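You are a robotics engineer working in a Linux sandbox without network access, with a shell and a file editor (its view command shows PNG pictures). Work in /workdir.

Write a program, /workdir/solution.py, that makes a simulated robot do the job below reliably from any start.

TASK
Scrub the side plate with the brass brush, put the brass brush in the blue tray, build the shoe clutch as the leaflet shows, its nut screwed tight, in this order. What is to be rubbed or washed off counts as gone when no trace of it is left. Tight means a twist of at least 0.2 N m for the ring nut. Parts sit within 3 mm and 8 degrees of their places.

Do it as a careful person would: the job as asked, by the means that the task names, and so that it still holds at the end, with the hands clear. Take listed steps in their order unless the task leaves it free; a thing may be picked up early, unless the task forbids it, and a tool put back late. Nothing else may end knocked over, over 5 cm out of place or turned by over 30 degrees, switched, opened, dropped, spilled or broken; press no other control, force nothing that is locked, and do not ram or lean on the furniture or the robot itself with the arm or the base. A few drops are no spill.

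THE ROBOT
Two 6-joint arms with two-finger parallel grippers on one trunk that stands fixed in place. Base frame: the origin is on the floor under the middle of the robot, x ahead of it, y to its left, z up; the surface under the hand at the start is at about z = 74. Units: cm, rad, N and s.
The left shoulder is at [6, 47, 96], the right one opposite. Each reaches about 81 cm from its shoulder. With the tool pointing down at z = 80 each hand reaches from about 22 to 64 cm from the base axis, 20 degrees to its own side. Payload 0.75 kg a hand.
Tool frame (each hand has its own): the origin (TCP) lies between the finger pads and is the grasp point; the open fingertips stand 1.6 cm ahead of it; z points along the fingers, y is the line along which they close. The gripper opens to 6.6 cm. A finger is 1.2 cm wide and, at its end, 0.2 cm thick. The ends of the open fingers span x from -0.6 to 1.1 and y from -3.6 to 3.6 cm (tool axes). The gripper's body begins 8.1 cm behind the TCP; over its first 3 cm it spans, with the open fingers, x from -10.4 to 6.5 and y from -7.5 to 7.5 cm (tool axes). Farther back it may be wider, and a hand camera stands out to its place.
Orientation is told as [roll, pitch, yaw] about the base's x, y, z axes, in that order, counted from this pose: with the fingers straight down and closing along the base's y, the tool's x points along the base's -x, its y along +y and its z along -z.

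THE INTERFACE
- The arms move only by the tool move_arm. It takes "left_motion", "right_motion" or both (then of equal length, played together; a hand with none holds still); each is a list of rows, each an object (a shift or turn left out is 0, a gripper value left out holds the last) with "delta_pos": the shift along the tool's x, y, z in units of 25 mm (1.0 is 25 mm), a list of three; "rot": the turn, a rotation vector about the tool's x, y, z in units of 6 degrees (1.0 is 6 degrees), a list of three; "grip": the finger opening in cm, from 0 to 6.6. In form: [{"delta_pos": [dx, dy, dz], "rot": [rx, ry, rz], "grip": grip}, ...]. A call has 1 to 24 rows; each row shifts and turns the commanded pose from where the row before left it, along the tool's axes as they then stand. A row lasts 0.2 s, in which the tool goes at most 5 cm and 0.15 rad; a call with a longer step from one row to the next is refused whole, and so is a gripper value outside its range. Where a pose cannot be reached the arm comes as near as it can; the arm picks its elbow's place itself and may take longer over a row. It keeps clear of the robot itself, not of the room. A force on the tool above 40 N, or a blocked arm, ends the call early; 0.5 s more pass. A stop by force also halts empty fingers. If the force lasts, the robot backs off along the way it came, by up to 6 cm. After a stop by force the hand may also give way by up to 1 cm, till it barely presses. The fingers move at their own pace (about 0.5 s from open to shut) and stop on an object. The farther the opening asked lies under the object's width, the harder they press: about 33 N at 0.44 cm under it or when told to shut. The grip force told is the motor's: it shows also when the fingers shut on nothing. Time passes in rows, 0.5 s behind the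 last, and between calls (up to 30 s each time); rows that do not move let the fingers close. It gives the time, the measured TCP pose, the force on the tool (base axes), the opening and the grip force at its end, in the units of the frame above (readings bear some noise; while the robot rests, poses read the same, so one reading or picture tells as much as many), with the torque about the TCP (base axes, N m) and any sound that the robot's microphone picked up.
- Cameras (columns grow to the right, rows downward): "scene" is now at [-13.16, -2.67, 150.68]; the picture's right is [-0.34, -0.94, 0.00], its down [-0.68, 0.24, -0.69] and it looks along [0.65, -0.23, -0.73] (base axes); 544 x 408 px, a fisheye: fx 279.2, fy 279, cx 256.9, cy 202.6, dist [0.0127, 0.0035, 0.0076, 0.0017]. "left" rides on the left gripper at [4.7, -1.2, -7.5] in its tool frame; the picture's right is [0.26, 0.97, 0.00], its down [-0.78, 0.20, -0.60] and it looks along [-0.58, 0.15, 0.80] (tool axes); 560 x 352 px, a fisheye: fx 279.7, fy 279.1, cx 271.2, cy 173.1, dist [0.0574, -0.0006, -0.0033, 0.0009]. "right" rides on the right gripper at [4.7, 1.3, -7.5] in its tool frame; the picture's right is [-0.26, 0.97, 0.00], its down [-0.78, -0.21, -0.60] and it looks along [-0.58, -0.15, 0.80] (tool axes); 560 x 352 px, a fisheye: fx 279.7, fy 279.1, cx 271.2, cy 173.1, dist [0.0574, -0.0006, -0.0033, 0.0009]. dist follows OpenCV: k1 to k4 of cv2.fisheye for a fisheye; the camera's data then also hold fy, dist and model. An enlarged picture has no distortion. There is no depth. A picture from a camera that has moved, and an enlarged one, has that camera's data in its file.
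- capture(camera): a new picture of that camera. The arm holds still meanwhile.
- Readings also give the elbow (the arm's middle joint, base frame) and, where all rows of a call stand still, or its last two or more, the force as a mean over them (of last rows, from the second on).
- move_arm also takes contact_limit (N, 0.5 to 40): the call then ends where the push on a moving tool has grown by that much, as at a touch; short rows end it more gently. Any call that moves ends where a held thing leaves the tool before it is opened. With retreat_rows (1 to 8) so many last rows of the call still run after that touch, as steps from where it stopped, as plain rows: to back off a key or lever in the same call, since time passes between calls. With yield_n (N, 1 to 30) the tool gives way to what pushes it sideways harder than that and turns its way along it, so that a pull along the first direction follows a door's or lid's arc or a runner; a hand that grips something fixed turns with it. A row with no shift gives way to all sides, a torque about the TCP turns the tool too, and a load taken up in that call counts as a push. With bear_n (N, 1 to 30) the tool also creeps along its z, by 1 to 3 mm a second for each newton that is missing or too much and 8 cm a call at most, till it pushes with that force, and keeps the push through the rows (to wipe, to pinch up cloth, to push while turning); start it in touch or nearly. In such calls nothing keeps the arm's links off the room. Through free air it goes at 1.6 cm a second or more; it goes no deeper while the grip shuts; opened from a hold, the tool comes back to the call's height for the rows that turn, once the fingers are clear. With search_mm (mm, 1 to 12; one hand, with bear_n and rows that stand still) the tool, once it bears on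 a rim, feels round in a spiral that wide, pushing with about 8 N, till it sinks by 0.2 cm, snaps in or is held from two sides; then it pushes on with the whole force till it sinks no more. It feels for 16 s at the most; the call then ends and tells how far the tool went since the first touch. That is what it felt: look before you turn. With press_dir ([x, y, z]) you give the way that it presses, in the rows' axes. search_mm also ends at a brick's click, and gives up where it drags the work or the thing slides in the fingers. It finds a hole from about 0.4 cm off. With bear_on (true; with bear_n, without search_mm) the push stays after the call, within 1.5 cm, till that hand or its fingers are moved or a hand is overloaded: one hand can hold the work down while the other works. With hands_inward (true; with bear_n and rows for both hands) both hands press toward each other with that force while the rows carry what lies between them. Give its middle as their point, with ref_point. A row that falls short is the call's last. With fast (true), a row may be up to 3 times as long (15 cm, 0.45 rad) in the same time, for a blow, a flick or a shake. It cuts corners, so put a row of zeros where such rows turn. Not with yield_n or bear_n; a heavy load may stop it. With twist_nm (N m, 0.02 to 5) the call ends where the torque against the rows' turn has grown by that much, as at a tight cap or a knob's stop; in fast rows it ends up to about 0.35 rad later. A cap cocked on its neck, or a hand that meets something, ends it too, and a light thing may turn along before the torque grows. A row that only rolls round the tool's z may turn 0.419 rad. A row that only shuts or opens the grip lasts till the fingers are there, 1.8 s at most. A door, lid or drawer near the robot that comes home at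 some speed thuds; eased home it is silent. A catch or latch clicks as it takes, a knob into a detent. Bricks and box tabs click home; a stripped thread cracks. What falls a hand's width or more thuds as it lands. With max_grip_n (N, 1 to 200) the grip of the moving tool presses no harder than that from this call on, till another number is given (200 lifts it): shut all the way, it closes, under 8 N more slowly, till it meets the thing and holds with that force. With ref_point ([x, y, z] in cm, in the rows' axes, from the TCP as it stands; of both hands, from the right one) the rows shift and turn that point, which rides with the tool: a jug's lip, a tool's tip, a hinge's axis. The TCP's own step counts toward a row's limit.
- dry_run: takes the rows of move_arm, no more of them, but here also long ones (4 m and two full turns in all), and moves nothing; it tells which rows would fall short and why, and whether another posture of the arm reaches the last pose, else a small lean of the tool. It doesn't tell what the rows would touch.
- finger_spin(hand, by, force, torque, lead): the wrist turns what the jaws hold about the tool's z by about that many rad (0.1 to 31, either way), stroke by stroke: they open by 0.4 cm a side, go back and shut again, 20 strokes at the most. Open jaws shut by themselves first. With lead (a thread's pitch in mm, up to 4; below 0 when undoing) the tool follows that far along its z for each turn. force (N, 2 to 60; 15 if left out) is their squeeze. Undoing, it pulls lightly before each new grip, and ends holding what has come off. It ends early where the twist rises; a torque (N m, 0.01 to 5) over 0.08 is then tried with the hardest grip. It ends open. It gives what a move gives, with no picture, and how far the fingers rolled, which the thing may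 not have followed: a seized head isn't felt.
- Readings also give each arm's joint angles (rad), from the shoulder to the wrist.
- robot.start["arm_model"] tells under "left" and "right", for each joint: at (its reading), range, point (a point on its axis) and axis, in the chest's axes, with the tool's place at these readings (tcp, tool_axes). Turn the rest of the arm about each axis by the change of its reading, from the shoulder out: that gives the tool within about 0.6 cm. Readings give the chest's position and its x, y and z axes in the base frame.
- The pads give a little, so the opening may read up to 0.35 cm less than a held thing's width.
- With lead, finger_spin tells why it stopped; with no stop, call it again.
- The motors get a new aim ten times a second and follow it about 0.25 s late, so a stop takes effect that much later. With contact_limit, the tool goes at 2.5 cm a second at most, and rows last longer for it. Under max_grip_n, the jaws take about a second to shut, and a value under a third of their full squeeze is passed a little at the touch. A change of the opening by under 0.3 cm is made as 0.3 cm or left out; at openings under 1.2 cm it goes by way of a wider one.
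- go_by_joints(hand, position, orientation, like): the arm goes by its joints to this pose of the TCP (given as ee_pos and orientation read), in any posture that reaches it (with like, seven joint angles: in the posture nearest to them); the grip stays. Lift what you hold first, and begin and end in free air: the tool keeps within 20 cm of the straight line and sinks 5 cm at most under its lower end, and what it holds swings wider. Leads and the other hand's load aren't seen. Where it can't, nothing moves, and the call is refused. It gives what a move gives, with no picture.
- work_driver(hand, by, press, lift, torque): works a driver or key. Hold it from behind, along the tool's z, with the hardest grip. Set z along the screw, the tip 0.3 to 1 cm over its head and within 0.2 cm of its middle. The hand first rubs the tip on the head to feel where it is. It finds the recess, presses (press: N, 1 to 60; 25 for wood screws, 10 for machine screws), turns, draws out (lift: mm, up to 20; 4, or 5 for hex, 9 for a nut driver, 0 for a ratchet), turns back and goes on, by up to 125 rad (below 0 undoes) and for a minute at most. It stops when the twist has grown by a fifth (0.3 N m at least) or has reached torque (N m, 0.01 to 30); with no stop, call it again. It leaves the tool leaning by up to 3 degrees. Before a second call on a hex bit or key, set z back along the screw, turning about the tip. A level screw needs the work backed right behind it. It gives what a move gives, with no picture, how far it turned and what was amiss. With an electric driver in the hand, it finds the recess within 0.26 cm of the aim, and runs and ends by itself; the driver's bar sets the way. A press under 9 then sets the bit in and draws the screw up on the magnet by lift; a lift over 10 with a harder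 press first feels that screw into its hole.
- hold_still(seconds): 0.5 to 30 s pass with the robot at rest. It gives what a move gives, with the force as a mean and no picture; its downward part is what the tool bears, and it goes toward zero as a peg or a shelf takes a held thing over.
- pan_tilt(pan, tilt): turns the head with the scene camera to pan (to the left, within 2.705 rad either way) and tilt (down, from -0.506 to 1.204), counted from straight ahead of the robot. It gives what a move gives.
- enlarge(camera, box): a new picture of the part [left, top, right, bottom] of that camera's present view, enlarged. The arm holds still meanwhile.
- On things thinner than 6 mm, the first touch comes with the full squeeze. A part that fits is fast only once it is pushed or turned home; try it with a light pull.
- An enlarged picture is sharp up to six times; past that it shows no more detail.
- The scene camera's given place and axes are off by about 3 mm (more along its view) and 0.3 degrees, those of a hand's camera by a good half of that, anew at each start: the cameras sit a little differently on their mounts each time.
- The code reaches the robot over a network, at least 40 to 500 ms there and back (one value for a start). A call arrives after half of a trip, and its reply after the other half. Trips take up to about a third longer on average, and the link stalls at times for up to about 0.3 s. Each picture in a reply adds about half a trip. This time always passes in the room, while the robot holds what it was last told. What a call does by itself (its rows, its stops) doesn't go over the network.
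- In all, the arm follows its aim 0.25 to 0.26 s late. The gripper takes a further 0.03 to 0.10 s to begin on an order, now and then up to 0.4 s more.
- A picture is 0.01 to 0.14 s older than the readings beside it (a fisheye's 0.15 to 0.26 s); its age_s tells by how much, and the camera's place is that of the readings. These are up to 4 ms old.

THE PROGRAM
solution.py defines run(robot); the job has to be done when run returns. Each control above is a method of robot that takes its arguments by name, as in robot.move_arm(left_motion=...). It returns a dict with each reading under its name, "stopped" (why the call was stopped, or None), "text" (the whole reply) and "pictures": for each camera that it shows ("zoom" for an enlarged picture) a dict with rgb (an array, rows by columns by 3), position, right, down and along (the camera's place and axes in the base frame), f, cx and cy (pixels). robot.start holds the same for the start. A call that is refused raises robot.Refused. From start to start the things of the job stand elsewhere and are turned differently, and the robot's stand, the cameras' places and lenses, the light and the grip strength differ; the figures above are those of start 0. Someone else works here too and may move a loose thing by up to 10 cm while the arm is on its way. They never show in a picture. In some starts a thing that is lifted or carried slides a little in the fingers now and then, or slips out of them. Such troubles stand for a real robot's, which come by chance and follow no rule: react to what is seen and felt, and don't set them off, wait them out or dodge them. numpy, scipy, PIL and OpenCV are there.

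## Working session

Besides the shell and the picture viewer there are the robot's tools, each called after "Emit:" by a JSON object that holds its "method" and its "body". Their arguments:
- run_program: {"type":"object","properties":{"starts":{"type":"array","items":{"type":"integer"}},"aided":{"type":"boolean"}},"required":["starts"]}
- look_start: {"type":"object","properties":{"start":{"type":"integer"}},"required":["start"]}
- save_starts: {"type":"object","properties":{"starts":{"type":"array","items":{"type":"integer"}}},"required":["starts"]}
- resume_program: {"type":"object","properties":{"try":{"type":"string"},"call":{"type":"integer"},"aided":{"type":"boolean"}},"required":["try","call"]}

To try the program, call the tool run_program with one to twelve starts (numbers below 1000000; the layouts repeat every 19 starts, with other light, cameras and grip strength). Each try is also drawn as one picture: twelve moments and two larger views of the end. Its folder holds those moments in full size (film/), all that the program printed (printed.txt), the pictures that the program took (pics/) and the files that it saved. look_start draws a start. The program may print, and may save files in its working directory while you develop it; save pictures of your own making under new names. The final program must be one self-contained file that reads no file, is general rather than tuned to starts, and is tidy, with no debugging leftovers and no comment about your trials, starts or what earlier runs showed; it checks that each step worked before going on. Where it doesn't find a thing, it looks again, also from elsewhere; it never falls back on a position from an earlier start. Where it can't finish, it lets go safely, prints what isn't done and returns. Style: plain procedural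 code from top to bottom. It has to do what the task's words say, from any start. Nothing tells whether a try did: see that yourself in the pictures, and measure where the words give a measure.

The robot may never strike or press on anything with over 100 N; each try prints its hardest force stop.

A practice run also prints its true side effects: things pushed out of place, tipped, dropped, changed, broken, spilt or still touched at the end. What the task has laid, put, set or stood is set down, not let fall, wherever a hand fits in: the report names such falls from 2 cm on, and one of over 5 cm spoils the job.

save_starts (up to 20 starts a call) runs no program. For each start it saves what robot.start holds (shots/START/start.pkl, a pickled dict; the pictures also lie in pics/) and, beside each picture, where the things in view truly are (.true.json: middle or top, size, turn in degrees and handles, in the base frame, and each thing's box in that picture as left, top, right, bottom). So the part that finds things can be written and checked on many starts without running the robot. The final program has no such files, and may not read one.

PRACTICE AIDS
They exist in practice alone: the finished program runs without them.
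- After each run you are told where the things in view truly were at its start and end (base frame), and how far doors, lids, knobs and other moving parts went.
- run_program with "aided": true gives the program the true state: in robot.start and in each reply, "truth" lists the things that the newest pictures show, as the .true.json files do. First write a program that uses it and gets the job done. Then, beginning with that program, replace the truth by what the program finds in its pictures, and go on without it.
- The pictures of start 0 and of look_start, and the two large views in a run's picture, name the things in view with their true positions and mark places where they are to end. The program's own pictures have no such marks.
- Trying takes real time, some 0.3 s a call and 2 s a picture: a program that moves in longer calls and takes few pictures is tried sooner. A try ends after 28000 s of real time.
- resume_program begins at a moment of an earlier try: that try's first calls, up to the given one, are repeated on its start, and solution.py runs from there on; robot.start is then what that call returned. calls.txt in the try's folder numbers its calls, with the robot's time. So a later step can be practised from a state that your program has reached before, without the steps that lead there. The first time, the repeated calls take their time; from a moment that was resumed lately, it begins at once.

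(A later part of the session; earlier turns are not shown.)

```bash
cd /workdir; cat src/g_hands.py src/h_scrub.py
```

```text
# ---------------------------------------------------------------- looking, taking and putting down

CLEAR_ENOUGH = {"shoe": 0.55, "nut": 0.5, "plate": 0.45, "drum": 0.45, "holder": 0.42, "brush": 0.42, "tray": 0.35}


def hand_mask(picture, clouds):
    mask = np.zeros(picture["rgb"].shape[:2], np.uint8)
    for points in clouds:
        cv2.fillConvexPoly(mask, cv2.convexHull(np.round(project(picture, points)).astype(np.int32)), 1)
    return cv2.dilate(mask, np.ones((9, 9)))


def hand_picture(robot, hand, point, radius):
    arm, tool = arms[hand], tool_pose(hand)
    picture = zoom(robot, hand, seen_from(arm["lens"], tool @ arm["mount"]), point, radius)
    picture["mask"] = hand_mask(picture, apply(tool, finger_points(arm["width"])))
    return picture


def orange_only(picture):
    """A picture that shows nothing but the outline of what is orange."""
    red, blue = tints(picture)
    level = 40 + 160 * np.clip((red - 0.32) / 0.16, 0, 1) * np.clip((-blue - 0.12) / 0.15, 0, 1)
    return dict({key: value for key, value in picture.items() if isinstance(key, str)}, rgb=np.dstack([level] * 3))


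def see_thing(picture, hand, name, reach):
    """Where a thing that lies within reach of its expected place appears in a hand's picture."""
    (thing, pose), middle = world[name], middle_of(name)
    others = things_near(middle, thing["radius"], but=[name, "board", "surroundings"]) + [hand_as_thing(other(hand))]
    nearer = unit(picture["position"] - middle) * min(reach / 2, 1.2)
    best = fit(picture, thing, [shifted(pose, k * nearer) for k in ((-1, 0, 1) if reach > 1 else (0,))], reach, others)
    if best[1] < 0.6 or thing is BRUSH and reach > 1:
        turns = [O, *np.eye(3) * rad(6), *np.eye(3) * rad(-6)]
        guesses = [shifted(turned_about(pose, middle, vector), k * nearer) for vector in turns for k in (-1, 0, 1)]
        fits = [best, fit(picture, thing, guesses, reach + 1.2, others, keep=6)]
        if thing is BRUSH:
            outline, _ = fit(orange_only(picture), thing, guesses, reach + 1.2, others, keep=6)
            fits.append(refine(picture, thing, outline, others, (4, 3, 2, 2), (0.5, 0.05)))
        best = max(fits, key=lambda found: found[1] - 0.05 * abs(apply(found[0], thing["middle"]) - middle)[2])
    if best[1] < CLEAR_ENOUGH[thing["name"]]:
        raise Failed(f"the {name} is not where it was seen")
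    return best[0]


def see_load(picture, hand):
    """Find how the held thing lies in the hand; it may have slid, or swung about the pads."""
    check_load(hand)
    arm = arms[hand]
    thing, view = world[arm["holds"]][0], seen_from(picture, arm["mount"])
    slack = (0.3, 0.1, 0.3, 0.02, 0.25, 0.03) if thing is BRUSH else (0.4, 0.2, 0.4, 0.1, 0.25, 0.15)
    best = fit(view, thing, [arm["in_hand"]], 0.4, (), slack)
    if best[1] < 0.6:
        guesses = [turned_about(arm["in_hand"], TIP, rad([0, swing, spin]))
                   for swing in range(-36, 37, 9) for spin in ((0,) if thing is BRUSH else (-10, 0, 10))]
        best = max(best, fit(view, thing, guesses, 1.0, (), slack, 5), key=lambda found: found[1] - 0.05 * (found is not best))
    if best[1] < 0.35:
        raise Failed(f"the {arm['holds']} is not clear to see in the {hand} hand")
    arm["in_hand"] = best[0]
    carry_along(hand)


def look_at_load(robot, hand):
    name = arms[hand]["holds"]
    point = (middle_of(name) + apply(tool_pose(hand), TIP)) / 2
    see_load(hand_picture(robot, hand, point, world[name][0]["radius"] + 1.5), hand)


def look_at(robot, hand, fixture, reach=0.4):
    """Find where the hand truly is by a thing that stands still, and how its load lies in it."""
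    load = arms[hand]["holds"]
    picture = hand_picture(robot, hand, (middle_of(fixture) + middle_of(load or fixture)) / 2, 9)
    if load:
        see_load(picture, hand)
    correct_hand(hand, pose_of(fixture) @ inverse(see_thing(picture, hand, fixture, reach)) @ tool_pose(hand))


def viewpoint(hand, tool):
    """A pose drawn back along the camera's line of sight till the hand and its load are well clear."""
    away, points = unit(0.35 * UP - (tool @ arms[hand]["mount"])[:3, 2]), hand_points(hand)
    things = things_near(tool[:3, 3], 25, but=[arms[hand]["holds"]])
    poses = [shifted(tool, distance * away) for distance in range(3, 13)]
    return next((pose for pose in poses if gap_to(things, apply(pose, points)).min() > 2), poses[-1])


def go(robot, hand, tool, opening=None):
    move(robot, hand, straight(tool_pose(hand), tool), opening)


def load_to(hand, pose):
    """The tool pose that brings the load to a pose, if the arm can get there."""
    tool = pose @ inverse(arms[hand]["in_hand"])
    if joint_room(hand, tool) < -0.1:
        raise Failed(f"the {arms[hand]['holds']} lies so in the hand that its place is out of reach")
    return tool


def close_on(robot, hand, name, grasp):
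    """Bring the fingers around a thing by sight, and shut them on it."""
    arm, thing = arms[hand], world[name][0]

    def look(reach):
        point = (middle_of(name) + apply(pose_of(name) @ grasp["pose"], TIP)) / 2
        seen = see_thing(hand_picture(robot, hand, point, thing["radius"] + reach + 1), hand, name, reach)
        if hand_with(name):
            correct_hand(hand, pose_of(name) @ inverse(seen) @ tool_pose(hand))
        else:
            too_high = apply(seen, thing["middle"])[2] - middle_of(name)[2]
            if abs(too_high - arm["offset"][2]) > 2.2:
                raise Failed(f"the {name} is not where it was seen")
            world[name] = (thing, raised_by(seen, -too_high))
            correct_hand(hand, raised_by(tool_pose(hand), -too_high))
        return pose_of(name) @ grasp["pose"]

    arm["tried"].append(pose_of(name) @ grasp["pose"])
    travel(robot, hand, backed_off(pose_of(name) @ grasp["pose"], STAND_OFF), opening_for(grasp["width"]))
    go(robot, hand, backed_off(look(2.5), 2.2))
    tool = look(0.7)
    for _ in range(3):
        follow(robot, hand, straight(tool_pose(hand), tool))
        tool = look(0.5)
        beside, above = norm((tool_pose(hand) - tool)[:2, 3]), (tool_pose(hand) - tool)[2, 3]
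        if beside < 0.3 and -0.25 < above < 0.1:
            break
    if norm((tool_pose(hand) - tool)[:3, 3]) > 0.9:
        raise Failed(f"the fingers do not get around the {name}")
    in_hand, expected = inverse(tool_pose(hand)) @ pose_of(name), inverse(grasp["pose"])
    if grasp["dip"]:
        follow(robot, hand, straight(tool_pose(hand), shifted(tool, -grasp["dip"] * pose_of(name)[:3, 2]), 0.3))
    set_grip(robot, hand, 0)
    if not -0.7 < arm["width"] - grasp["width"] < 0.4:
        raise Failed(f"the fingers shut to {arm['width']:.1f} cm on the {name}")
    arm.update(holds=name, taken_at=tool, in_hand=shifted(expected, (in_hand - expected)[:3, 3] * [1, 0, 1]))


def lift_clear(robot, hand):
    """Lift the load straight up, and off the pins or the shaft if it is on them."""
    thing, pose = world[arms[hand]["holds"]]
    rise, tool = 4.0 if thing is DRUM else 2.5, tool_pose(hand)
    if norm((pose - pose_of("holder"))[:2, 3]) < 2.5:
        top = pose_of("holder")[2, 3] + (PIN_TOP if thing is SHOE else SHAFT_TOP)
        rise = max(1.0, top + rise / 2 - apply(pose, thing["skin"])[:, 2].min())
    move(robot, hand, [raised_by(tool, height) for height in (0.2, 0.5, *np.linspace(0.9, rise, int(rise / 0.8) + 1))])


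def take(robot, hand, name, grasp):
    park(robot, other(hand))
    close_on(robot, hand, name, grasp)
    lift_clear(robot, hand)
    look_at_load(robot, hand)


def let_go(robot, hand, play=1.4):
    """Open the fingers by so much and draw them back."""
    arm = arms[hand]
    arm["holds"] = None
    set_grip(robot, hand, arm["width"] + play)
    away = [raised_by(backed_off(tool_pose(hand), back), 0.5) for back in (3.5, 2.0, 0.5)]
    follow(robot, hand, straight(tool_pose(hand), next((pose for pose in away if joint_room(hand, pose) > -0.1), away[-1])))


def put_down(robot, hand, pose):
    """Set the load down in a pose, aiming lower till the soft arm shows that it rests."""
    arm = arms[hand]
    travel(robot, hand, raised_by(pose, 2.5) @ inverse(arm["in_hand"]))
    with contextlib.suppress(Failed):
        look_at_load(robot, hand)
    go(robot, hand, raised_by(pose, 1.2) @ inverse(arm["in_hand"]))
    for depth in (0.5, 1.1):
        aim = raised_by(pose, -depth) @ inverse(arm["in_hand"])
        if not follow(robot, hand, straight(tool_pose(hand), aim, 0.5)) or (tool_pose(hand) - aim)[2, 3] > 0.25:
            break
    check_load(hand)
    world[arm["holds"]] = (world[arm["holds"]][0], pose)
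    let_go(robot, hand)


def set_aside(robot, hand):
    """Put the load upright on a free spot, or else back where it was taken."""
    arm, name = arms[hand], arms[hand]["holds"]
    spots, grasp = free_spots(name), grasp_table([[(inverse(arm["in_hand"]), arm["width"], 0.0)]])
    way = 0.01 * norm(spots[:, :3, 3] - (pose_of(name)[:3, 3] + apply(pose_of("board"), [-8, 0, 0])) / 2, axis=1)
    best = np.argsort(way - reach_ease(hand, name, spots @ grasp["pose"][0], 3.0))[:60]
    merit, spot = max((grasp_ease(hand, name, spots[s], grasp)[0] - way[s], s) for s in best)
    back = brought_to_rest(world[name][0], arm["taken_at"] @ arm["in_hand"], -UP, things_near(O, np.inf, but=[name]))
    put_down(robot, hand, spots[spot] if merit > -0.5 else back)


def free_hand(robot, hand):
    """After a trouble, set down what a hand still holds, or else open it and draw it back."""
    for _ in range(3):
        if arms[hand]["holds"] and not has_lost_load(hand):
            with contextlib.suppress(Failed):
                lift_clear(robot, hand)
                return set_aside(robot, hand)
    if arms[hand]["holds"] or not is_parked(hand):
        let_go(robot, hand, 0.8)


def hand_over(robot, name, giver, give, pose, take_grasp):
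    """Pass a thing from hand to hand in the air. Gives the hand that has it."""
    take(robot, giver, name, give)
    travel(robot, giver, load_to(giver, pose))
    look_at_load(robot, giver)
    close_on(robot, other(giver), name, take_grasp)
    let_go(robot, giver)
    park(robot, giver)
    look_at_load(robot, other(giver))
    return other(giver)


def aim_camera(robot, hand, point, pitch, distance):
    """Bring an empty hand to where its camera looks at a point from that far."""
    tool = frame(axes=tool_axes(bearing(hand, point), pitch))
    camera = tool @ arms[hand]["mount"]
    tool = shifted(tool, point - distance * camera[:3, 2] - camera[:3, 3])
    travel(robot, hand, raised(hand, tool, max(90, tool[2, 3] + 0.1)), OPEN)


def look_from_hand(robot, hand, point):
    """Look over the bench from above with a hand's camera, for what the head cannot see."""
    park(robot, other(hand))
    aim_camera(robot, hand, point, rad(5), 36)
    view = (lambda place, radius: hand_picture(robot, hand, place, radius)), []
    overview = view[0](point, 40)
    with contextlib.suppress(Failed):
        correct_hand(hand, pose_of("holder") @ inverse(see_thing(overview, hand, "holder", 3.5)) @ tool_pose(hand))
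        overview = seen_from(overview, tool_pose(hand) @ arms[hand]["mount"])
    return view, overview


def search_for(robot, name):
    """If the survey has missed a thing, look again: on the holder, where it was last, and from the hands."""
    if not missing([name]):
        return
    view = head_view(robot)
    find_on_holder(view, name)
    centres = [middle_of("holder") + UP] + ([apply(last_seen[name], LOOSE[name]["middle"])] if name in last_seen else [])
    for centre in centres:
        if missing([name]) and name != "brush":
            centre[2] = BOARD_Z + (5 if norm((centre - middle_of("holder"))[:2]) < 5 else 1)
            find_at(view, [name], [centre] + [centre + polar(3.5, a) for a in range(0, 360, 60)])
    for (x, y), hand in itertools.product(((9, 0), (9, 20), (-8, 12)), HANDS):
        if missing([name]):
            side = np.sign(SHOULDERS[hand][1])
            find_loose(*look_from_hand(robot, hand, apply(pose_of("board"), [x, side * y, 1])))
    if missing([name]):
        raise Failed(f"the {name} is nowhere to be seen")


def fetch(robot, name, goals, grasps, rise, hands=HANDS):
    """Get a thing into a hand that can bring it to one of the goals. Gives that hand and goal."""
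    for _ in range(4):
        merit, hand, grasp, pose, is_goal = plan_move(name, goals, grasps, rise, hands)
        if merit < -0.1 and world[name][0]["name"] in GRASPS_WHEN_FALLEN:
            other_merit, moves, goal = plan_hand_over(name, goals, grasps, rise, hands)
            if other_merit > max(merit, -0.3):
                hand = hand_over(robot, name, *moves)
                if goal is not None:
                    return hand, goal
                set_aside(robot, hand)
                continue
        if merit < -0.7:
            raise Failed(f"no hand can take the {name} where it is to go")
        take(robot, hand, name, grasp)
        if is_goal:
            arms[hand]["tried"].append(pose @ grasp["pose"])
            return hand, pose
        put_down(robot, hand, pose)
    raise Failed(f"the {name} was set down and taken again to no avail")


# ---------------------------------------------------------------- scrubbing

SECTORS = np.arange(30, 390, 60)
scrubbing = dict(owed=np.full(len(SECTORS), 2), radii=[4.0, 3.9, 3.5, 4.2, 3.7, 4.0, 3.4], rust_tint=None)
done = set()


def brush_on_plate(azimuth, yaw, rise, side=0.0):
    """The bristles on the plate's ring at an azimuth; with the same yaw, the handle lies across the centre."""
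    axes = rot_z(rad(yaw))
    point = pose_of("plate")[:3, 3] + polar(scrubbing["radii"][0], azimuth, 0.2 + rise) + polar(side, azimuth + 90)
    return frame(point - axes @ BRISTLES, axes)


def plate_face(robot):
    """Points of the plate's face as the head sees them, with their tint (red against blue) and brightness in %."""
    picture = zoom(robot, "scene", head["lens"], middle_of("plate"), 7)
    pose, quality = fit(picture, PLATE, spun(PLATE, pose_of("plate")), 1.5, (), (0.5, 0.5, 0.1, 0.02, 0.02, 0.1))
    if quality < CLEAR_ENOUGH["plate"] or lean_of(pose) > rad(5):
        raise Failed("the plate does not lie as it did")
    world["plate"] = (PLATE, pose)
    grid = np.array(list(itertools.product(np.arange(-4.6, 4.7, 0.1), np.arange(-4.6, 4.7, 0.1), [0.2])))
    from_holes = norm(grid[:, None, :2] - np.array(HOLES["plate"])[:, :2], axis=2).min(1)
    points = apply(pose, grid[(np.abs(norm(grid, axis=1) - 3.35) < 1.15) & (from_holes > 0.8)])
    logs = 100 * np.log(cv2.GaussianBlur(picture["rgb"].astype(np.float32), (0, 0), 2.5) + 1)
    colours = sample(logs, project(picture, points)[None])[0]
    return points - pose[:3, 3], colours[:, 0] - colours[:, 2], colours.mean(1)


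def rusty_sectors(robot):
    """Which sectors of the plate show rust: browner than bare steel, or darker than their surroundings."""
    points, tint, brightness = plate_face(robot)
    x, y = points[:, :2].T
    terms, keep = np.c_[np.ones(len(x)), x, y, x * x, x * y, y * y], np.ones(len(x), bool)
    for _ in range(4):
        shade = brightness - terms @ np.linalg.lstsq(terms[keep], brightness[keep], rcond=None)[0]
        keep = shade > -2
    rusty = (tint > min(scrubbing["rust_tint"] - 15, np.percentile(tint, 10) + 3)) | (shade < -4)
    off = np.abs(wrap(np.degrees(np.arctan2(y, x))[rusty] - SECTORS[:, None], 360))
    return (off < 36).sum(1) >= 15


def scrub_sector(robot, hand, azimuth, yaw):
    """Feel for the plate with the bristles and rub to and fro along its ring."""
    def tool(rise, side=0.0):
        return brush_on_plate(azimuth, yaw, rise, side) @ inverse(arms[hand]["in_hand"])

    move(robot, hand, by_joints(hand, tool_pose(hand), tool(1.2)))
    look_at(robot, hand, "plate", 0.8)
    for depth in (0.45, 0.85, 1.25):
        follow(robot, hand, straight(tool_pose(hand), tool(-depth), 0.6))
        touch = (tool_pose(hand) - tool(0))[2, 3]
        if touch + depth > 0.3:
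            break
    check_load(hand)
    rubbed = follow(robot, hand, [tool(touch - 0.4, side) for side in 2.4 * np.sin(np.pi / 3 * np.arange(1, 25))])
    check_load(hand)
    go(robot, hand, raised_by(tool_pose(hand), 1.5))
    return rubbed


def scrub_plate(robot):
    """Scrub sector by sector, round after round, till each has had a further pass after it looked clean."""
    for name in ("plate", "brush"):
        search_for(robot, name)
    if lean_of(pose_of("plate")) > rad(5):
        return put_down(robot, *fetch(robot, "plate", free_spots("plate"), FLAT_PLATE_GRASPS, 3.0))
    if scrubbing["rust_tint"] is None:
        scrubbing["rust_tint"] = np.median(plate_face(robot)[1])
    goals = [brush_on_plate(a, a, 0.5) for a in range(0, 360, 30)]
    hand, _ = fetch(robot, "brush", goals, SCRUBBING_GRASP, 3.0, [min(HANDS, key=lambda h: norm(SHOULDERS[h] - middle_of("plate")))])
    owed, radii = scrubbing["owed"], scrubbing["radii"]

    def tool(azimuth, yaw, rise):
        return brush_on_plate(azimuth, yaw, rise) @ inverse(arms[hand]["in_hand"])

    neutral = min(range(0, 360, 3), key=lambda a: abs(joints_for(hand, as_read(hand, tool(a, a, 0)))[5]))
    angles = wrap(SECTORS - neutral, 360)
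    while owed.any() and len(radii) > 1:
        for count, k in enumerate([k for k in np.argsort(angles) if owed[k]]):
            azimuth, yaw = neutral + angles[k], neutral + np.clip(angles[k], -158, 158)
            if not count:
                travel(robot, hand, tool(azimuth, yaw, 3.0))
                look_at(robot, hand, "plate", 2.5)
            owed[k] -= scrub_sector(robot, hand, azimuth, yaw)
        travel(robot, hand, shifted(tool(neutral, neutral, 5.0), [-4, 16 * np.sign(SHOULDERS[hand][1]), 0]))
        owed[rusty_sectors(robot)] = 2
        radii.pop(0)
    done.add("scrubbing")


def brush_is_in_tray():
    """Whether the brush was laid in the tray and has not been seen elsewhere since."""
    if "brush laid" not in done or "brush" not in world:
        return "brush laid" in done
    x, y, z = apply(inverse(pose_of("tray")) @ pose_of("brush"), [(-8.5, 0, 1.7), (8.5, 0, 1.7)]).T
    return not hand_with("brush") and np.abs(x).max() < 11 and np.abs(y).max() < 3.6 and z.max() < 4


def stow_brush(robot):
    search_for(robot, "brush")
    goals = [pose_of("tray") @ frame((0, 0, 0.45), rot_z(rad(a)) @ rot_y(rad(-3))) for a in (0, 180)]
    hand = hand_with("brush")
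    if hand:
        goal = max(goals, key=lambda goal: joint_room(hand, goal @ inverse(arms[hand]["in_hand"])))
    else:
        hand, goal = fetch(robot, "brush", goals, GRASPS["brush"], 4.0)
    travel(robot, hand, load_to(hand, raised_by(goal, 4)))
    look_at(robot, hand, "tray", 2.0)
    put_down(robot, hand, goal)
    done.add("brush laid")
```

```bash
cd /workdir; cat src/i_build.py src/y_main.py; cat log_tail.py
```

```text
# ---------------------------------------------------------------- building the clutch

SHAFT_STEP, THREAD_PITCH, NUT_OPENING = 8.04, 0.175, 4.6
TIGHT = 0.25  # N m


def at_height(goal, z):
    return raised_by(goal, pose_of("holder")[2, 3] + z - goal[2, 3])


def misfit(name, goal):
    """How far beside and how far above their places the holes of a part are, at the worst."""
    holes = HOLES[world[name][0]["name"]]
    error = apply(pose_of(name), holes) - apply(goal, holes)
    return norm(error[:, :2], axis=1).max(), error[:, 2].max()


def hover(robot, hand, goal, look, tolerance):
    """Bring the load to a pose in free air, correcting by sight till its holes are in line."""
    for _ in range(5):
        settle(robot, hand, load_to(hand, goal))
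        look()
        if misfit(arms[hand]["holds"], goal)[0] < tolerance:
            break


def sink(robot, hand, goal, look):
    """Lower the load straight down, then if need be toward the goal and harder. Gives whether it went down."""
    name = arms[hand]["holds"]
    for extra in (0.0, 0.3):
        aim = raised_by(goal, -extra) if extra else raised_by(pose_of(name), (goal - pose_of(name))[2, 3])
        follow(robot, hand, straight(tool_pose(hand), load_to(hand, aim), 0.35))
        look()
        if misfit(name, goal)[1] < 0.3:
            return True
    return False


def slip_over(robot, hand, goal, top, depth, look, tolerance=0.07):
    """Bring the holes of the load over pins that end at height top, and so deep onto them."""
    for _ in range(4):
        hover(robot, hand, at_height(goal, top + 0.4), look, tolerance)
        if sink(robot, hand, at_height(goal, top - depth), look):
            return
        follow(robot, hand, [raised_by(tool_pose(hand), 0.5)])
    raise Failed(f"the {arms[hand]['holds']} does not go on")


def approach_holder(robot, hand, goal):
    travel(robot, hand, viewpoint(hand, load_to(hand, goal)))
    look_at(robot, hand, "holder", 2.5)
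    travel(robot, hand, load_to(hand, goal))
    look_at(robot, hand, "holder", 0.8)


def check_seat(robot, hand, name, seat):
    """Look whether a part that was let go lies in its seat, and count it as built if so."""
    count_as_built(name, seat)
    picture = hand_picture(robot, hand, middle_of("holder"), 7)
    seen, _ = fit(picture, world["holder"][0], [pose_of("holder")], 0.8, (), (0.5, 0.05))
    count_as_loose(name)
    picture = seen_from(picture, pose_of("holder") @ inverse(seen) @ camera_pose(picture))
    world[name] = (LOOSE[name], see_thing(picture, hand, name, 0.8))
    beside, above = misfit(name, seat)
    if beside > 0.2 or above > 0.2:
        raise Failed(f"the {name} lies {beside:.1f} cm beside and {above:.1f} cm above its seat")
    count_as_built(name, seat)


def fit_shoe(robot, name):
    hand, goal = fetch(robot, name, [raised_by(seat, 0.6) for seat in seats_for(name)], GRASPS["shoe"], 3.0)

    def look():
        look_at(robot, hand, "holder")

    approach_holder(robot, hand, at_height(goal, PIN_TOP + 1.3))
    slip_over(robot, hand, goal, PIN_TOP, 0.7, look)
    if not any(sink(robot, hand, goal, look) for _ in range(3)):
        raise Failed(f"the {name} does not go on its second pin")
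    let_go(robot, hand, 0.7)
    check_seat(robot, hand, name, at_height(goal, DISC_TOP))


def fit_plate(robot):
    """Bring the tipped plate over the shaft and onto the pin beside the fingers; let go, it drops on the others."""
    hand, seat = fetch(robot, "plate", [on_holder(SHAFT_TOP + 1, a) for a in (0, 120, 240)], GRASPS["plate"], 0.5)
    outward = unit(apply(seat @ inverse(arms[hand]["in_hand"]), TIP) * [1, 1, 0] - seat[:3, 3] * [1, 1, 0])
    pin = max(apply(seat, HOLES["plate"]), key=lambda hole: hole @ outward)
    goal = turned_about(seat, pin, rad(PLATE_TIP) * np.cross(UP, outward))

    def look():
        look_at(robot, hand, "holder")

    approach_holder(robot, hand, at_height(goal, SHAFT_TOP + 1.5))
    hover(robot, hand, at_height(goal, SHAFT_TOP + 0.8), look, 0.3)
    go(robot, hand, load_to(hand, at_height(goal, PIN_TOP + 2)))
    look()
    slip_over(robot, hand, goal, PIN_TOP + (goal - seat)[2, 3], 0.5, look)
    let_go(robot, hand, 0.7)
    check_seat(robot, hand, "plate", at_height(seat, PLATE_SEAT))


def fit_drum(robot):
    """The drum hides the shaft from the hand that holds it, so the other hand watches from the side."""
    hand, goal = fetch(robot, "drum", [on_holder(DRUM_SEAT, a) for a in range(0, 360, 10)], GRASPS["drum"], 9.0)
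    watcher = other(hand)

    def look(reach=0.6):
        check_load(hand)
        picture = hand_picture(robot, watcher, middle_of("drum"), 9)
        arms[hand]["in_hand"] = inverse(tool_pose(hand)) @ see_thing(picture, watcher, "drum", reach)
        carry_along(hand)

    aim_camera(robot, watcher, middle_of("holder") + 3 * UP, rad(20), 29)
    for reach in (3.0, 0.4):
        look_at(robot, watcher, "holder", reach)
    travel(robot, hand, load_to(hand, at_height(goal, SHAFT_TOP + 3)))
    look(2.5)
    slip_over(robot, hand, goal, SHAFT_TOP + 0.2, 1.2, look, 0.12)
    for z in (SHAFT_STEP - 1.0, DRUM_SEAT + 1.8, DRUM_SEAT):
        if not any(sink(robot, hand, at_height(goal, z), look) for _ in range(3)):
            break
    let_go(robot, hand)
    check_seat(robot, watcher, "drum", goal)


def fit_nut(robot):
    """Set the nut on the end of the shaft, till it rests on the thread."""
    goals = [on_holder(THREAD_TOP + NUT_HEIGHT / 2, a) @ posed_at(NUT, O, way) for a in range(0, 360, 10) for way in (UPRIGHT, OVERTURNED)]
    hand, goal = fetch(robot, "nut", goals, GRASPS["nut"], 2.5)
    if goal[2, 2] < 0:
        flip = posed_at(NUT, NUT["middle"], OVERTURNED)
        goal, arms[hand]["in_hand"] = goal @ flip, arms[hand]["in_hand"] @ flip
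        carry_along(hand)

    def look():
        look_at(robot, hand, "holder")

    approach_holder(robot, hand, at_height(goal, SHAFT_TOP + 1.6))
    slip_over(robot, hand, goal, SHAFT_TOP, 0.7, look)
    let_go(robot, hand)
    check_seat(robot, hand, "nut", goal)


def fit_next_part(robot):
    wanted = [name for name in LOOSE if name not in built and seats_for(name)]
    name = min(wanted, key=lambda name: norm(middle_of(name) - middle_of("holder")) if name in world else np.inf)
    search_for(robot, name)
    if name in SHOES and name not in built:
        fit_shoe(robot, name)
    elif name not in built:
        {"plate": fit_plate, "drum": fit_drum, "nut": fit_nut}[name](robot)


def longest_stroke(nut):
    """The hand and grasp that can turn the nut farthest at one go, and the nut's yaw at both ends."""
    yaws, strokes = rad(np.arange(-270, 270, 3)), []
    poses = np.array([frame(nut[:3, 3], rot_z(yaw)) for yaw in yaws])
    things = things_near(nut[:3, 3], 30, but=["nut"])
    for hand, (grasp, _, _) in itertools.product(HANDS, pinches(0.7 * UP, polar(1, 0), 0, (33, 40, 45, 50, 55))):
        fingers, body = hand_gaps(poses @ grasp, OPEN, things)
        elbow = joints_for(hand, as_read(hand, poses @ grasp))[:, 2]
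        free = (joint_room(hand, poses @ grasp) > 0.03) & (elbow > 0.6) & (fingers > 0.2) & (body > 1.5)
        for is_free, run in itertools.groupby(range(len(yaws)), free.__getitem__):
            run = list(run)[:50]
            if is_free and len(run) > 5:
                strokes.append((len(run) - 10 * grasp[2, 2] - 10 * (grasp[2, 0] > 0), hand, grasp, yaws[run[-1]], yaws[run[0]]))
    if not strokes:
        raise Failed("no hand can turn the nut")
    return max(strokes, key=lambda stroke: stroke[0])[1:]


def turn_nut_down(robot, heights):
    """Turn the nut stroke by stroke about its own axis till it is tight, noting its height after each stroke."""
    hand, grasp, first, last = longest_stroke(on_holder(NUT_SEAT))
    arm, advance, errors = arms[hand], THREAD_PITCH * (first - last) / (2 * np.pi), {}

    def tool(yaw, rise=0.0):
        return frame(on_holder(heights[-1] + rise)[:3, 3], rot_z(yaw)) @ grasp

    def swing(yaw, rise):
        """The way round the nut from here to one end of the stroke; the arm's error differs from end to end."""
        arm.update(errors.get(yaw, {}))
        start, end = arm["read"] @ inverse(grasp), as_read(hand, tool(yaw, rise)) @ inverse(grasp)
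        count = rows_between(start, end, swing=0.135)
        return [as_true(hand, between(start, end, k / count) @ grasp) for k in range(1, count + 1)]

    def look(yaw=None):
        look_at(robot, hand, "holder", 0.6 if yaw in errors else 2.0)
        if yaw is not None:
            errors[yaw] = dict(offset=arm["offset"], twist=arm["twist"])

    park(robot, other(hand))
    travel(robot, hand, backed_off(tool(first), 3.0), NUT_OPENING)
    look()
    go(robot, hand, tool(first, 0.8))
    look(first)
    move(robot, hand, swing(last, 0.8))
    look(last)
    strokes_at_seat = 0
    for stroke in range(int(2.5 / advance)):
        move(robot, hand, swing(first, 0.0))
        for _ in range(3):
            look(first)
            if norm((tool_pose(hand) - tool(first))[:3, 3]) < 0.2:
                break
            follow(robot, hand, [tool(first)])
        set_grip(robot, hand, 0)
        if not 2.2 < arm["width"] < 3.1:
            raise Failed(f"the fingers shut to {arm['width']:.1f} cm on the nut")
        arm.update(holds="nut", in_hand=inverse(grasp), taken_at=tool(first))
        near_seat = heights[-1] < NUT_SEAT + 0.25
        free = follow(robot, hand, swing(last, -advance - 0.1), twist_nm=TIGHT if near_seat else 2 * TIGHT)
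        resists = "twist" in arm["stop"] or "torque" in arm["stop"]
        look(last if free else None)
        heights.append((pose_of("nut") - pose_of("holder"))[2, 3])
        if stroke * advance > 0.4 and min(heights[-3:]) > THREAD_TOP - 0.1:
            raise Failed("the nut does not take the thread")
        arm["holds"] = None
        set_grip(robot, hand, NUT_OPENING)
        strokes_at_seat += heights[-1] < NUT_SEAT + 0.1
        if heights[-1] < NUT_SEAT + 0.1 and (resists or strokes_at_seat * advance > 0.3):
            return let_go(robot, hand, 0.4)
    raise Failed("the nut does not come down on the drum")


def screw_nut(robot):
    """While it is turned the nut counts as loose; after a trouble it stays so unless it has taken the thread."""
    heights = [built["nut"][1][2, 3]]
    count_as_loose("nut")
    try:
        turn_nut_down(robot, heights)
        done.add("tightening")
    finally:
        if np.median(heights[-3:]) < THREAD_TOP - 0.15:
            if hand_with("nut"):
                arms[hand_with("nut")]["holds"] = None
            count_as_built("nut", on_holder(np.median(heights[-3:])))
# ---------------------------------------------------------------- the job

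STEPS = (("scrubbing the side plate", scrub_plate, lambda: "scrubbing" in done),
         ("putting the brush in the tray", stow_brush, brush_is_in_tray),
         ("fitting the parts", fit_next_part, lambda: len(built) == 6),
         ("screwing the nut tight", screw_nut, lambda: "tightening" in done))


def steps_left():
    return [(title, step) for title, step, is_done in STEPS if not is_done()]


def get_ready(robot):
    for hand in HANDS:
        move(robot, hand, by_joints(hand, tool_pose(hand), park_pose(hand)), OPEN)
        if arms[hand]["calibration"] < 0.8:
            calibrate_camera(hand, robot.capture(camera=hand)["pictures"][hand])
    robot.pan_tilt(pan=0.03, tilt=0.9)
    head["lens"] = robot.capture(camera="scene")["pictures"]["scene"]


def clear_hands(robot):
    for hand in HANDS:
        free_hand(robot, hand)
    for hand in HANDS:
        park(robot, hand)


def run(robot):
    """Look over the bench and do the first step that is not done, again and again; after a trouble, clear the hands first."""
    wake_arms(robot)
    troubles, went_well = 0, True
    for _ in range(40):
        try:
            if not head:
                get_ready(robot)
            if not went_well:
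                clear_hands(robot)
            if not hand_with("brush"):
                for hand in HANDS:
                    park(robot, hand)
                survey(robot)
            if not steps_left() or troubles > 15:
                break
            steps_left()[0][1](robot)
            went_well = True
            for arm in arms.values():
                arm["tried"].clear()
        except (Failed, robot.Refused) as trouble:
            print("Trouble:", trouble)
            troubles, went_well = troubles + 1, False
    else:
        with contextlib.suppress(Failed, robot.Refused):
            clear_hands(robot)
    if scrubbing["owed"].any() and "scrubbing" in done:
        print("Not sure: the side plate may still show a trace of rust.")
    print("Not done: " + ", ".join(title for title, _ in steps_left()) + "." if steps_left() else "The job is done.")
# ---- development only
import pickle, time as _time, os as _os
_LOG = open("log.txt", "w"); _N = [0, 0.0]; _T = []
np.set_printoptions(precision=2, suppress=True, linewidth=200)
def say(*a):
    print(f"[{_N[0]} {_N[1]:.0f}]", *a, file=_LOG, flush=True)
class Spy:
    def __init__(s, r): s.r = r; s.start = r.start; s.Refused = r.Refused; s.last = r.start
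    def __getattr__(s, n):
        def call(**k):
            rep = getattr(s.r, n)(**k); _N[0] += 1; _N[1] = rep.get("t", _N[1])
            if "left_ee_pos" in rep: s.last = rep
            if n in ("enlarge", "capture"): _T[:] = rep.get("truth") or []
            odd = [l for l in rep["text"].split("\n") if not l.startswith(("left_", "right_", "t:", "chest", "head pan", "truth", "stops so far", "stopped in row")) and "joints allow" not in l and n not in ("enlarge", "capture")]
            if rep.get("stopped") or odd: say("  !", n, rep.get("stopped"), " | ".join(odd)[:400])
            return rep
        return call
def _state(): return dict(arms={h: {k: v for k, v in a.items() if k != "lens"} for h, a in arms.items()}, world={n: (t["name"], p) for n, (t, p) in world.items()}, built={n: (t["name"], p) for n, (t, p) in built.items()})
_zoom = zoom
def zoom(robot, camera, lens, point, radius):
    p = _zoom(robot, camera, lens, point, radius); p["n"] = _N[0]
    q = {k: v for k, v in p.items() if k != "rgb"}; q["jpg"] = cv2.imencode(".jpg", p["rgb"], [1, 97])[1]
    with open("looks.pkl", "ab") as f: pickle.dump(dict(n=_N[0], camera=camera, pic=q, state=_state(), truth=list(_T)), f)
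    return p
_fit = fit
def fit(picture, thing, guesses, reach, *a, **k):
    pose, q = _fit(picture, thing, guesses, reach, *a, **k)
    g = min(guesses, key=lambda g: norm(g - pose))
    if "mask" in picture: say("    fit", thing["name"], f"q{q:.2f}", "d", apply(pose, thing["middle"]) - apply(g, thing["middle"]), "r", np.degrees(turn_vector(pose @ inverse(g))).round(1), len(guesses))
    with open("looks.pkl", "ab") as f: pickle.dump(dict(fit=picture.get("n"), name=thing["name"], pose=inverse(camera_pose(picture)) @ pose, q=q), f)
    return pose, q
_follow = follow
def follow(robot, hand, path, opening=None, **o):
    a = arms[hand]; w0 = a["way"].copy(); s = tool_pose(hand); ok = _follow(robot, hand, path, opening, **o); T = tool_pose(hand)
    dq = (joints_for(hand, a["read"]) - joints_for(hand, as_read(hand, path[-1]))) * 1000
    say("  move", hand[0], len(path), "to", path[-1][:3, 3], "by", path[-1][:3, 3] - s[:3, 3], "err", T[:3, 3] - path[-1][:3, 3], "dq", " ".join(f"{d:.0f}{'*' if x != y else ''}" for d, x, y in zip(dq, w0, a["way"])), "F", np.round(robot.last[hand + "_contact_force"]), f"w{a['width']:.2f} e{joints_for(hand, a['read'])[2]:.2f} tz{robot.last[hand + '_torque'][2]:.2f} g{robot.last[hand + '_grip_force']:.1f}", "" if ok else "STOP")
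    return ok
def _traced(name, show=None):
    f = globals()[name]
    def g(*a, **k):
        say(name, *[x for x in a if isinstance(x, (str, float, int))]); t = _time.process_time()
        try: r = f(*a, **k)
        except Failed as e: say(name, "FAILED", e); raise
        if show: say("   ->", name, show(a, r), f"cpu{_time.process_time() - t:.1f}")
        return r
    globals()[name] = g
def _pit(T): return f"p{np.degrees(np.arccos(-T[2, 2])):.0f}{'f' if T[2, 0] > .1 else ''}"
_traced("plan_move", lambda a, r: "none" if not r[1] else f"{r[1]} merit {r[0]:.2f} {_pit(pose_of(a[0]) @ r[2]['pose'])}>{_pit(r[3] @ r[2]['pose'])} to {r[3][:3, 3]} yaw {np.degrees(yaw_of(r[3])):.0f} goal {r[4]}")
_traced("survey", lambda a, r: {n: (middle_of(n).round(1).tolist(), round(np.degrees(lean_of(pose_of(n))))) for n in world if n not in ("surroundings",)})
_traced("take", lambda a, r: f"w {arms[a[1]]['width']} of {a[3]['width']} in hand d {apply(arms[a[1]]['in_hand'] @ a[3]['pose'], TIP) - TIP} r {np.degrees(turn_vector(arms[a[1]]['in_hand'] @ a[3]['pose'])).round(1)}")
_traced("longest_stroke", lambda a, r: f"{r[0]} {_pit(r[1])} {np.degrees(r[2:])}")
_traced("plan_hand_over", lambda a, r: f"merit {r[0]:.2f} " + (f"{r[1][0]} at {r[1][2][:3, 3]} goal {r[2] is not None}" if r[1] else ""))
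_traced("rusty_sectors", lambda a, r: r.astype(int))
_traced("scrub_sector", lambda a, r: r)
for _n in ("put_down", "let_go", "check_seat", "slip_over", "sink", "approach_holder", "hand_over", "set_aside", "free_hand", "look_from_hand", "find_on_holder", "fit_shoe", "fit_plate", "fit_drum", "fit_nut"): _traced(_n)
_correct = correct_hand
def correct_hand(hand, T):
    _correct(hand, T); a = arms[hand]; say("    hand", hand[0], "off", a["offset"], "twist", np.degrees(turn_vector(a["twist"])).round(1), "band", (a["band"] * 1000).round())
_misfit = misfit
def misfit(name, goal):
    r = _misfit(name, goal); holes = HOLES[world[name][0]["name"]]
    say("    misfit", f"z{goal[2, 3] - BOARD_Z:.2f}", *(apply(pose_of(name), holes) - apply(goal, holes)), "r", np.degrees(turn_vector(pose_of(name) @ inverse(goal))).round(1))
    return r
def truth(*names): return [(t["name"][:12], t.get("centre"), t.get("yaw"), t.get("tilt")) for t in _T if any(n in t["name"] for n in names) and "centre" in t and "board" not in t["name"]]
_look_at = look_at
def look_at(robot, hand, fixture, reach=0.4):
    _look_at(robot, hand, fixture, reach)
    if "drum" in built and "nut" in world and fixture == "holder": say("    NUT", f"z{pose_of('nut')[2, 3] - BOARD_Z:.2f}", truth("nut", "drive"))
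def _step(f):
    def g(robot):
        say("=====", f.__name__)
        try: f(robot); say("OK", f.__name__)
        except Exception as e: say("FAILED STEP", f.__name__, repr(e)); raise
    return g
STEPS = tuple((t, _step(f), d) for t, f, d in STEPS)
_run = run
def after(robot): pass
def before(robot): pass
def run(robot):
    robot = Spy(robot); before(robot); _run(robot); say("END", steps_left()); after(robot)
```

```bash
cd /workdir; cat exp4.py; for s in 23 25 26 30 33; do echo "== $s"; grep -E "TRIAL|longest|FAILED|OK |  !|TIGHT" runs/011_start$s/log.txt | sed -n '/fit_nut\|longest/,$p' | cut -c1-330 | tail -22; done
```

```text
def _trunk_map(robot, rng):
    n = 0
    while n < 110:
        hand = HANDS[rng.integers(2)]; sg = 1 if hand == "left" else -1
        p = np.array([rng.uniform(22, 36), sg * rng.uniform(-15, 42), rng.uniform(76, 82)])
        T = frame(p, tool_axes(bearing(hand, p) + rng.uniform(-1.2, 1.2), rad(rng.uniform(25, 64)), rng.random() < 0.3))
        q = joints_for(hand, T); w = backed_off(T, 20)[:3, 3]
        if (q < JOINT_LOW).any() or (q > JOINT_HIGH).any() or w[0] > 21: continue
        n += 1; last = arms[hand]["sent"]; rows = []
        q0 = joints_for(hand, last)
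        for s in (.25, .5, .75, 1):
            here = pose_for(hand, q0 + s * (q - q0)); step = inverse(last) @ here; last = here
            rows.append(dict(delta_pos=(step[:3, 3] / 2.5).tolist(), rot=(turn_vector(step) / rad(6)).tolist()))
        try: text = robot.r.dry_run(**{hand + "_motion": rows})["text"]
        except Exception as e: text = "EXC " + repr(e)
        with open("dry.pkl", "ab") as f: pickle.dump((hand, T, text), f)

def _roll(hand, grasp):
    d = arms[hand]["in_hand"] @ grasp["pose"]
    return f"lean {np.degrees(lean_of(pose_of('plate'))):.1f} d {apply(d, TIP) - TIP} r {np.degrees(turn_vector(d)).round(1)} w {arms[hand]['width']} {truth('plate')}"

def _recover(robot):
    for _ in range(2):
        with contextlib.suppress(Failed):
            clear_hands(robot); survey(robot); return

def _plate_trial(robot, pitch, lean, depth):
    table = grasp_table(wall_pinches(a, 1.87, 4.8, 0.2, depth, lean, both_ways(pitch)) for a in range(0, 360, 6) if a % 120 > 92)
    hand = "left"; k = np.argmax(grasp_ease(hand, "plate", pose_of("plate"), table) - table["cost"]); grasp = some(table, k)
    home = pose_of("board") @ frame(PLATE_STAND + 0.2 * UP, rot_z(yaw_of(inverse(pose_of("board")) @ pose_of("plate"))))
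    close_on(robot, hand, "plate", grasp); tag = f"TRIAL p{pitch} l{lean} d{depth}"
    look_at_load(robot, hand); say(tag, "shut", _roll(hand, grasp))
    T = tool_pose(hand); follow(robot, hand, [raised_by(T, h) for h in (0.2, 0.5, 0.8)])
    look_at_load(robot, hand); say(tag, "lift", _roll(hand, grasp))
    if lean_of(pose_of("plate")) < rad(5):
        T = raised_by(T, 3); move(robot, hand, [T] + [shifted(T, d) for d in ([0, 2, 2], [0, 0, 0], [2, 0, 2], [0, 0, 0])]); robot.hold_still(seconds=5)
        look_at_load(robot, hand); say(tag, "held", _roll(hand, grasp))
    put_down(robot, hand, home)

def _try(robot, title, f, *a):
    say("=====", title, *a[1:])
    try: f(*a); say("OK", title); return True
    except (Failed, robot.Refused) as e: say("FAILED STEP", title, repr(e)); _recover(robot); return False

def _flat(robot):
    spots = np.array([pose_of("board") @ frame((x, y, 0.2), rot_z(rad(a))) for x, y in ((-10, -4), (-8, -6)) for a in range(0, 360, 30)])
    merit, hand, grasp, pose, _ = plan_move("plate", spots, FLAT_PLATE_GRASPS, 3.0)
    take(robot, hand, "plate", grasp); put_down(robot, hand, raised_by(pose, -0.2)); park(robot, hand); survey(robot)

def _mount(robot, name):
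    for hand in HANDS: park(robot, hand)
    survey(robot)
    if name in built: return
    search_for(robot, name)
    if name not in built: {"plate": fit_plate, "drum": fit_drum, "nut": fit_nut}[name](robot)

def seats_for(name):
    z = {"plate": (0, PLATE_SEAT), "drum": (1, DRUM_SEAT), "nut": (2, THREAD_TOP)}.get(name)
    return [on_holder(z[1])] if z and name not in built else []

def run(robot):
    global TIGHT, PLATE_SEAT
    robot = Spy(robot); wake_arms(robot); get_ready(robot); survey(robot)
    rng = np.random.default_rng(int(abs(robot.start["left_ee_pos"][0] * 1000 + robot.start["right_ee_pos"][1] * 77777)))
    _trunk_map(robot, rng); PLATE_SEAT = 4.6
    configs = [(28, 8, .62), (32, 2, .62), (32, 2, .45), (32, 6, .62), (37, 2, .62), (37, 2, .8), (42, 2, .62), (42, 2, .4), (47, 0, .62), (37, 6, .62)]
    for k in rng.permutation(len(configs))[:2]:
        if "plate" in world and norm((middle_of("plate") - apply(pose_of("board"), PLATE_STAND))) < 1: _try(robot, "trial", _plate_trial, robot, *configs[k])
    if rng.random() < 0.4 and "plate" in world: _try(robot, "flat", _flat, robot)
    for name in ("plate", "drum", "nut"):
        if name == "nut" and "drum" not in built: break
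        for _ in range(3):
            if name == "drum" and "plate" in world and norm((pose_of("plate") - pose_of("holder"))[:2, 3]) < 4: break
            if _try(robot, name, _mount, robot, name): break
    if "nut" in built:
        for TIGHT in (0.25, 0.12, 0.04):
            if "nut" in built: _try(robot, f"nut {TIGHT}", screw_nut, robot)
    with contextlib.suppress(Failed): clear_hands(robot)
    say("END")
== 23
[189 238] fit_nut FAILED the nut is not where it was seen
[189 238] FAILED STEP nut Failed('the nut is not where it was seen')
[228 281] OK nut
[228 281] longest_stroke
[228 281]    -> longest_stroke left p40 [ -78. -183.] cpu1.7
[380 532]   ! move_arm stopped in row 12 (left hand): the held thing left the tool; the commanded pose is now the measured one 
[392 546] OK nut 0.25
[392 546] longest_stroke
[392 546]    -> longest_stroke left p40 [ -75. -186.] cpu1.7
[399 560] FAILED STEP nut 0.12 Failed('the holder is not where it was seen')
[407 567] longest_stroke
[407 567]    -> longest_stroke left p45 [ -75. -186.] cpu1.6
[413 580] FAILED STEP nut 0.04 Failed('the holder is not where it was seen')
== 25
[205 376] longest_stroke
[205 376]    -> longest_stroke right p45 [  -6. -102.] cpu1.8
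[391 761] OK nut 0.25
[391 761] longest_stroke
[391 761]    -> longest_stroke right p45 [  -3. -105.] cpu1.7
[406 792]   ! move_arm stopped in row 9 (right hand): the held thing left the tool; the commanded pose is now the measured one 
[413 802] FAILED STEP nut 0.12 Failed('the fingers shut to 0.0 cm on the nut')
[421 809] longest_stroke
[421 809]    -> longest_stroke right p40 [  -3. -105.] cpu1.7
[441 854] FAILED STEP nut 0.04 Failed('the fingers shut to 0.0 cm on the nut')
== 26
[160 204] longest_stroke
[160 204]    -> longest_stroke right p40 [  12. -114.] cpu1.8
[290 446] OK nut 0.25
[290 446] longest_stroke
[290 446]    -> longest_stroke right p40 [  12. -111.] cpu1.7
[306 472]   ! move_arm stopped in row 4 (right hand): the torque grew by the amount asked; the commanded pose is now the measured one 
[307 472] FAILED STEP nut 0.12 Failed('the holder is not where it was seen')
[316 479] longest_stroke
[316 479]    -> longest_stroke right p40 [   9. -111.] cpu1.5
[341 514]   ! move_arm stopped in row 2 (right hand): the torque grew by the amount asked; the commanded pose is now the measured one 
[351 522] FAILED STEP nut 0.04 Failed('the fingers shut to 1.1 cm on the nut')
== 30
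[239 282] longest_stroke
[239 282]    -> longest_stroke right p40 [  0. -96.] cpu1.8
[406 554] OK nut 0.25
[406 554] longest_stroke
[406 554]    -> longest_stroke right p40 [  0. -96.] cpu1.8
[460 645] OK nut 0.12
[460 645] longest_stroke
[460 645]    -> longest_stroke right p40 [  0. -93.] cpu1.7
[512 734] OK nut 0.04
== 33
[236 485] fit_nut FAILED the left arm did not get through: out of reach
[236 485] FAILED STEP nut Failed('the left arm did not get through: out of reach')
[278 553] OK nut
[278 553] longest_stroke
[278 553]    -> longest_stroke right p40 [  0. -96.] cpu1.5
[291 585] FAILED STEP nut 0.25 Failed('the fingers shut to 1.1 cm on the nut')
[300 592] longest_stroke
[300 592]    -> longest_stroke right p40 [  3. -99.] cpu1.7
[358 726] OK nut 0.12
[358 726] longest_stroke
[358 726]    -> longest_stroke right p45 [  3. -99.] cpu1.8
[413 855] OK nut 0.04
```

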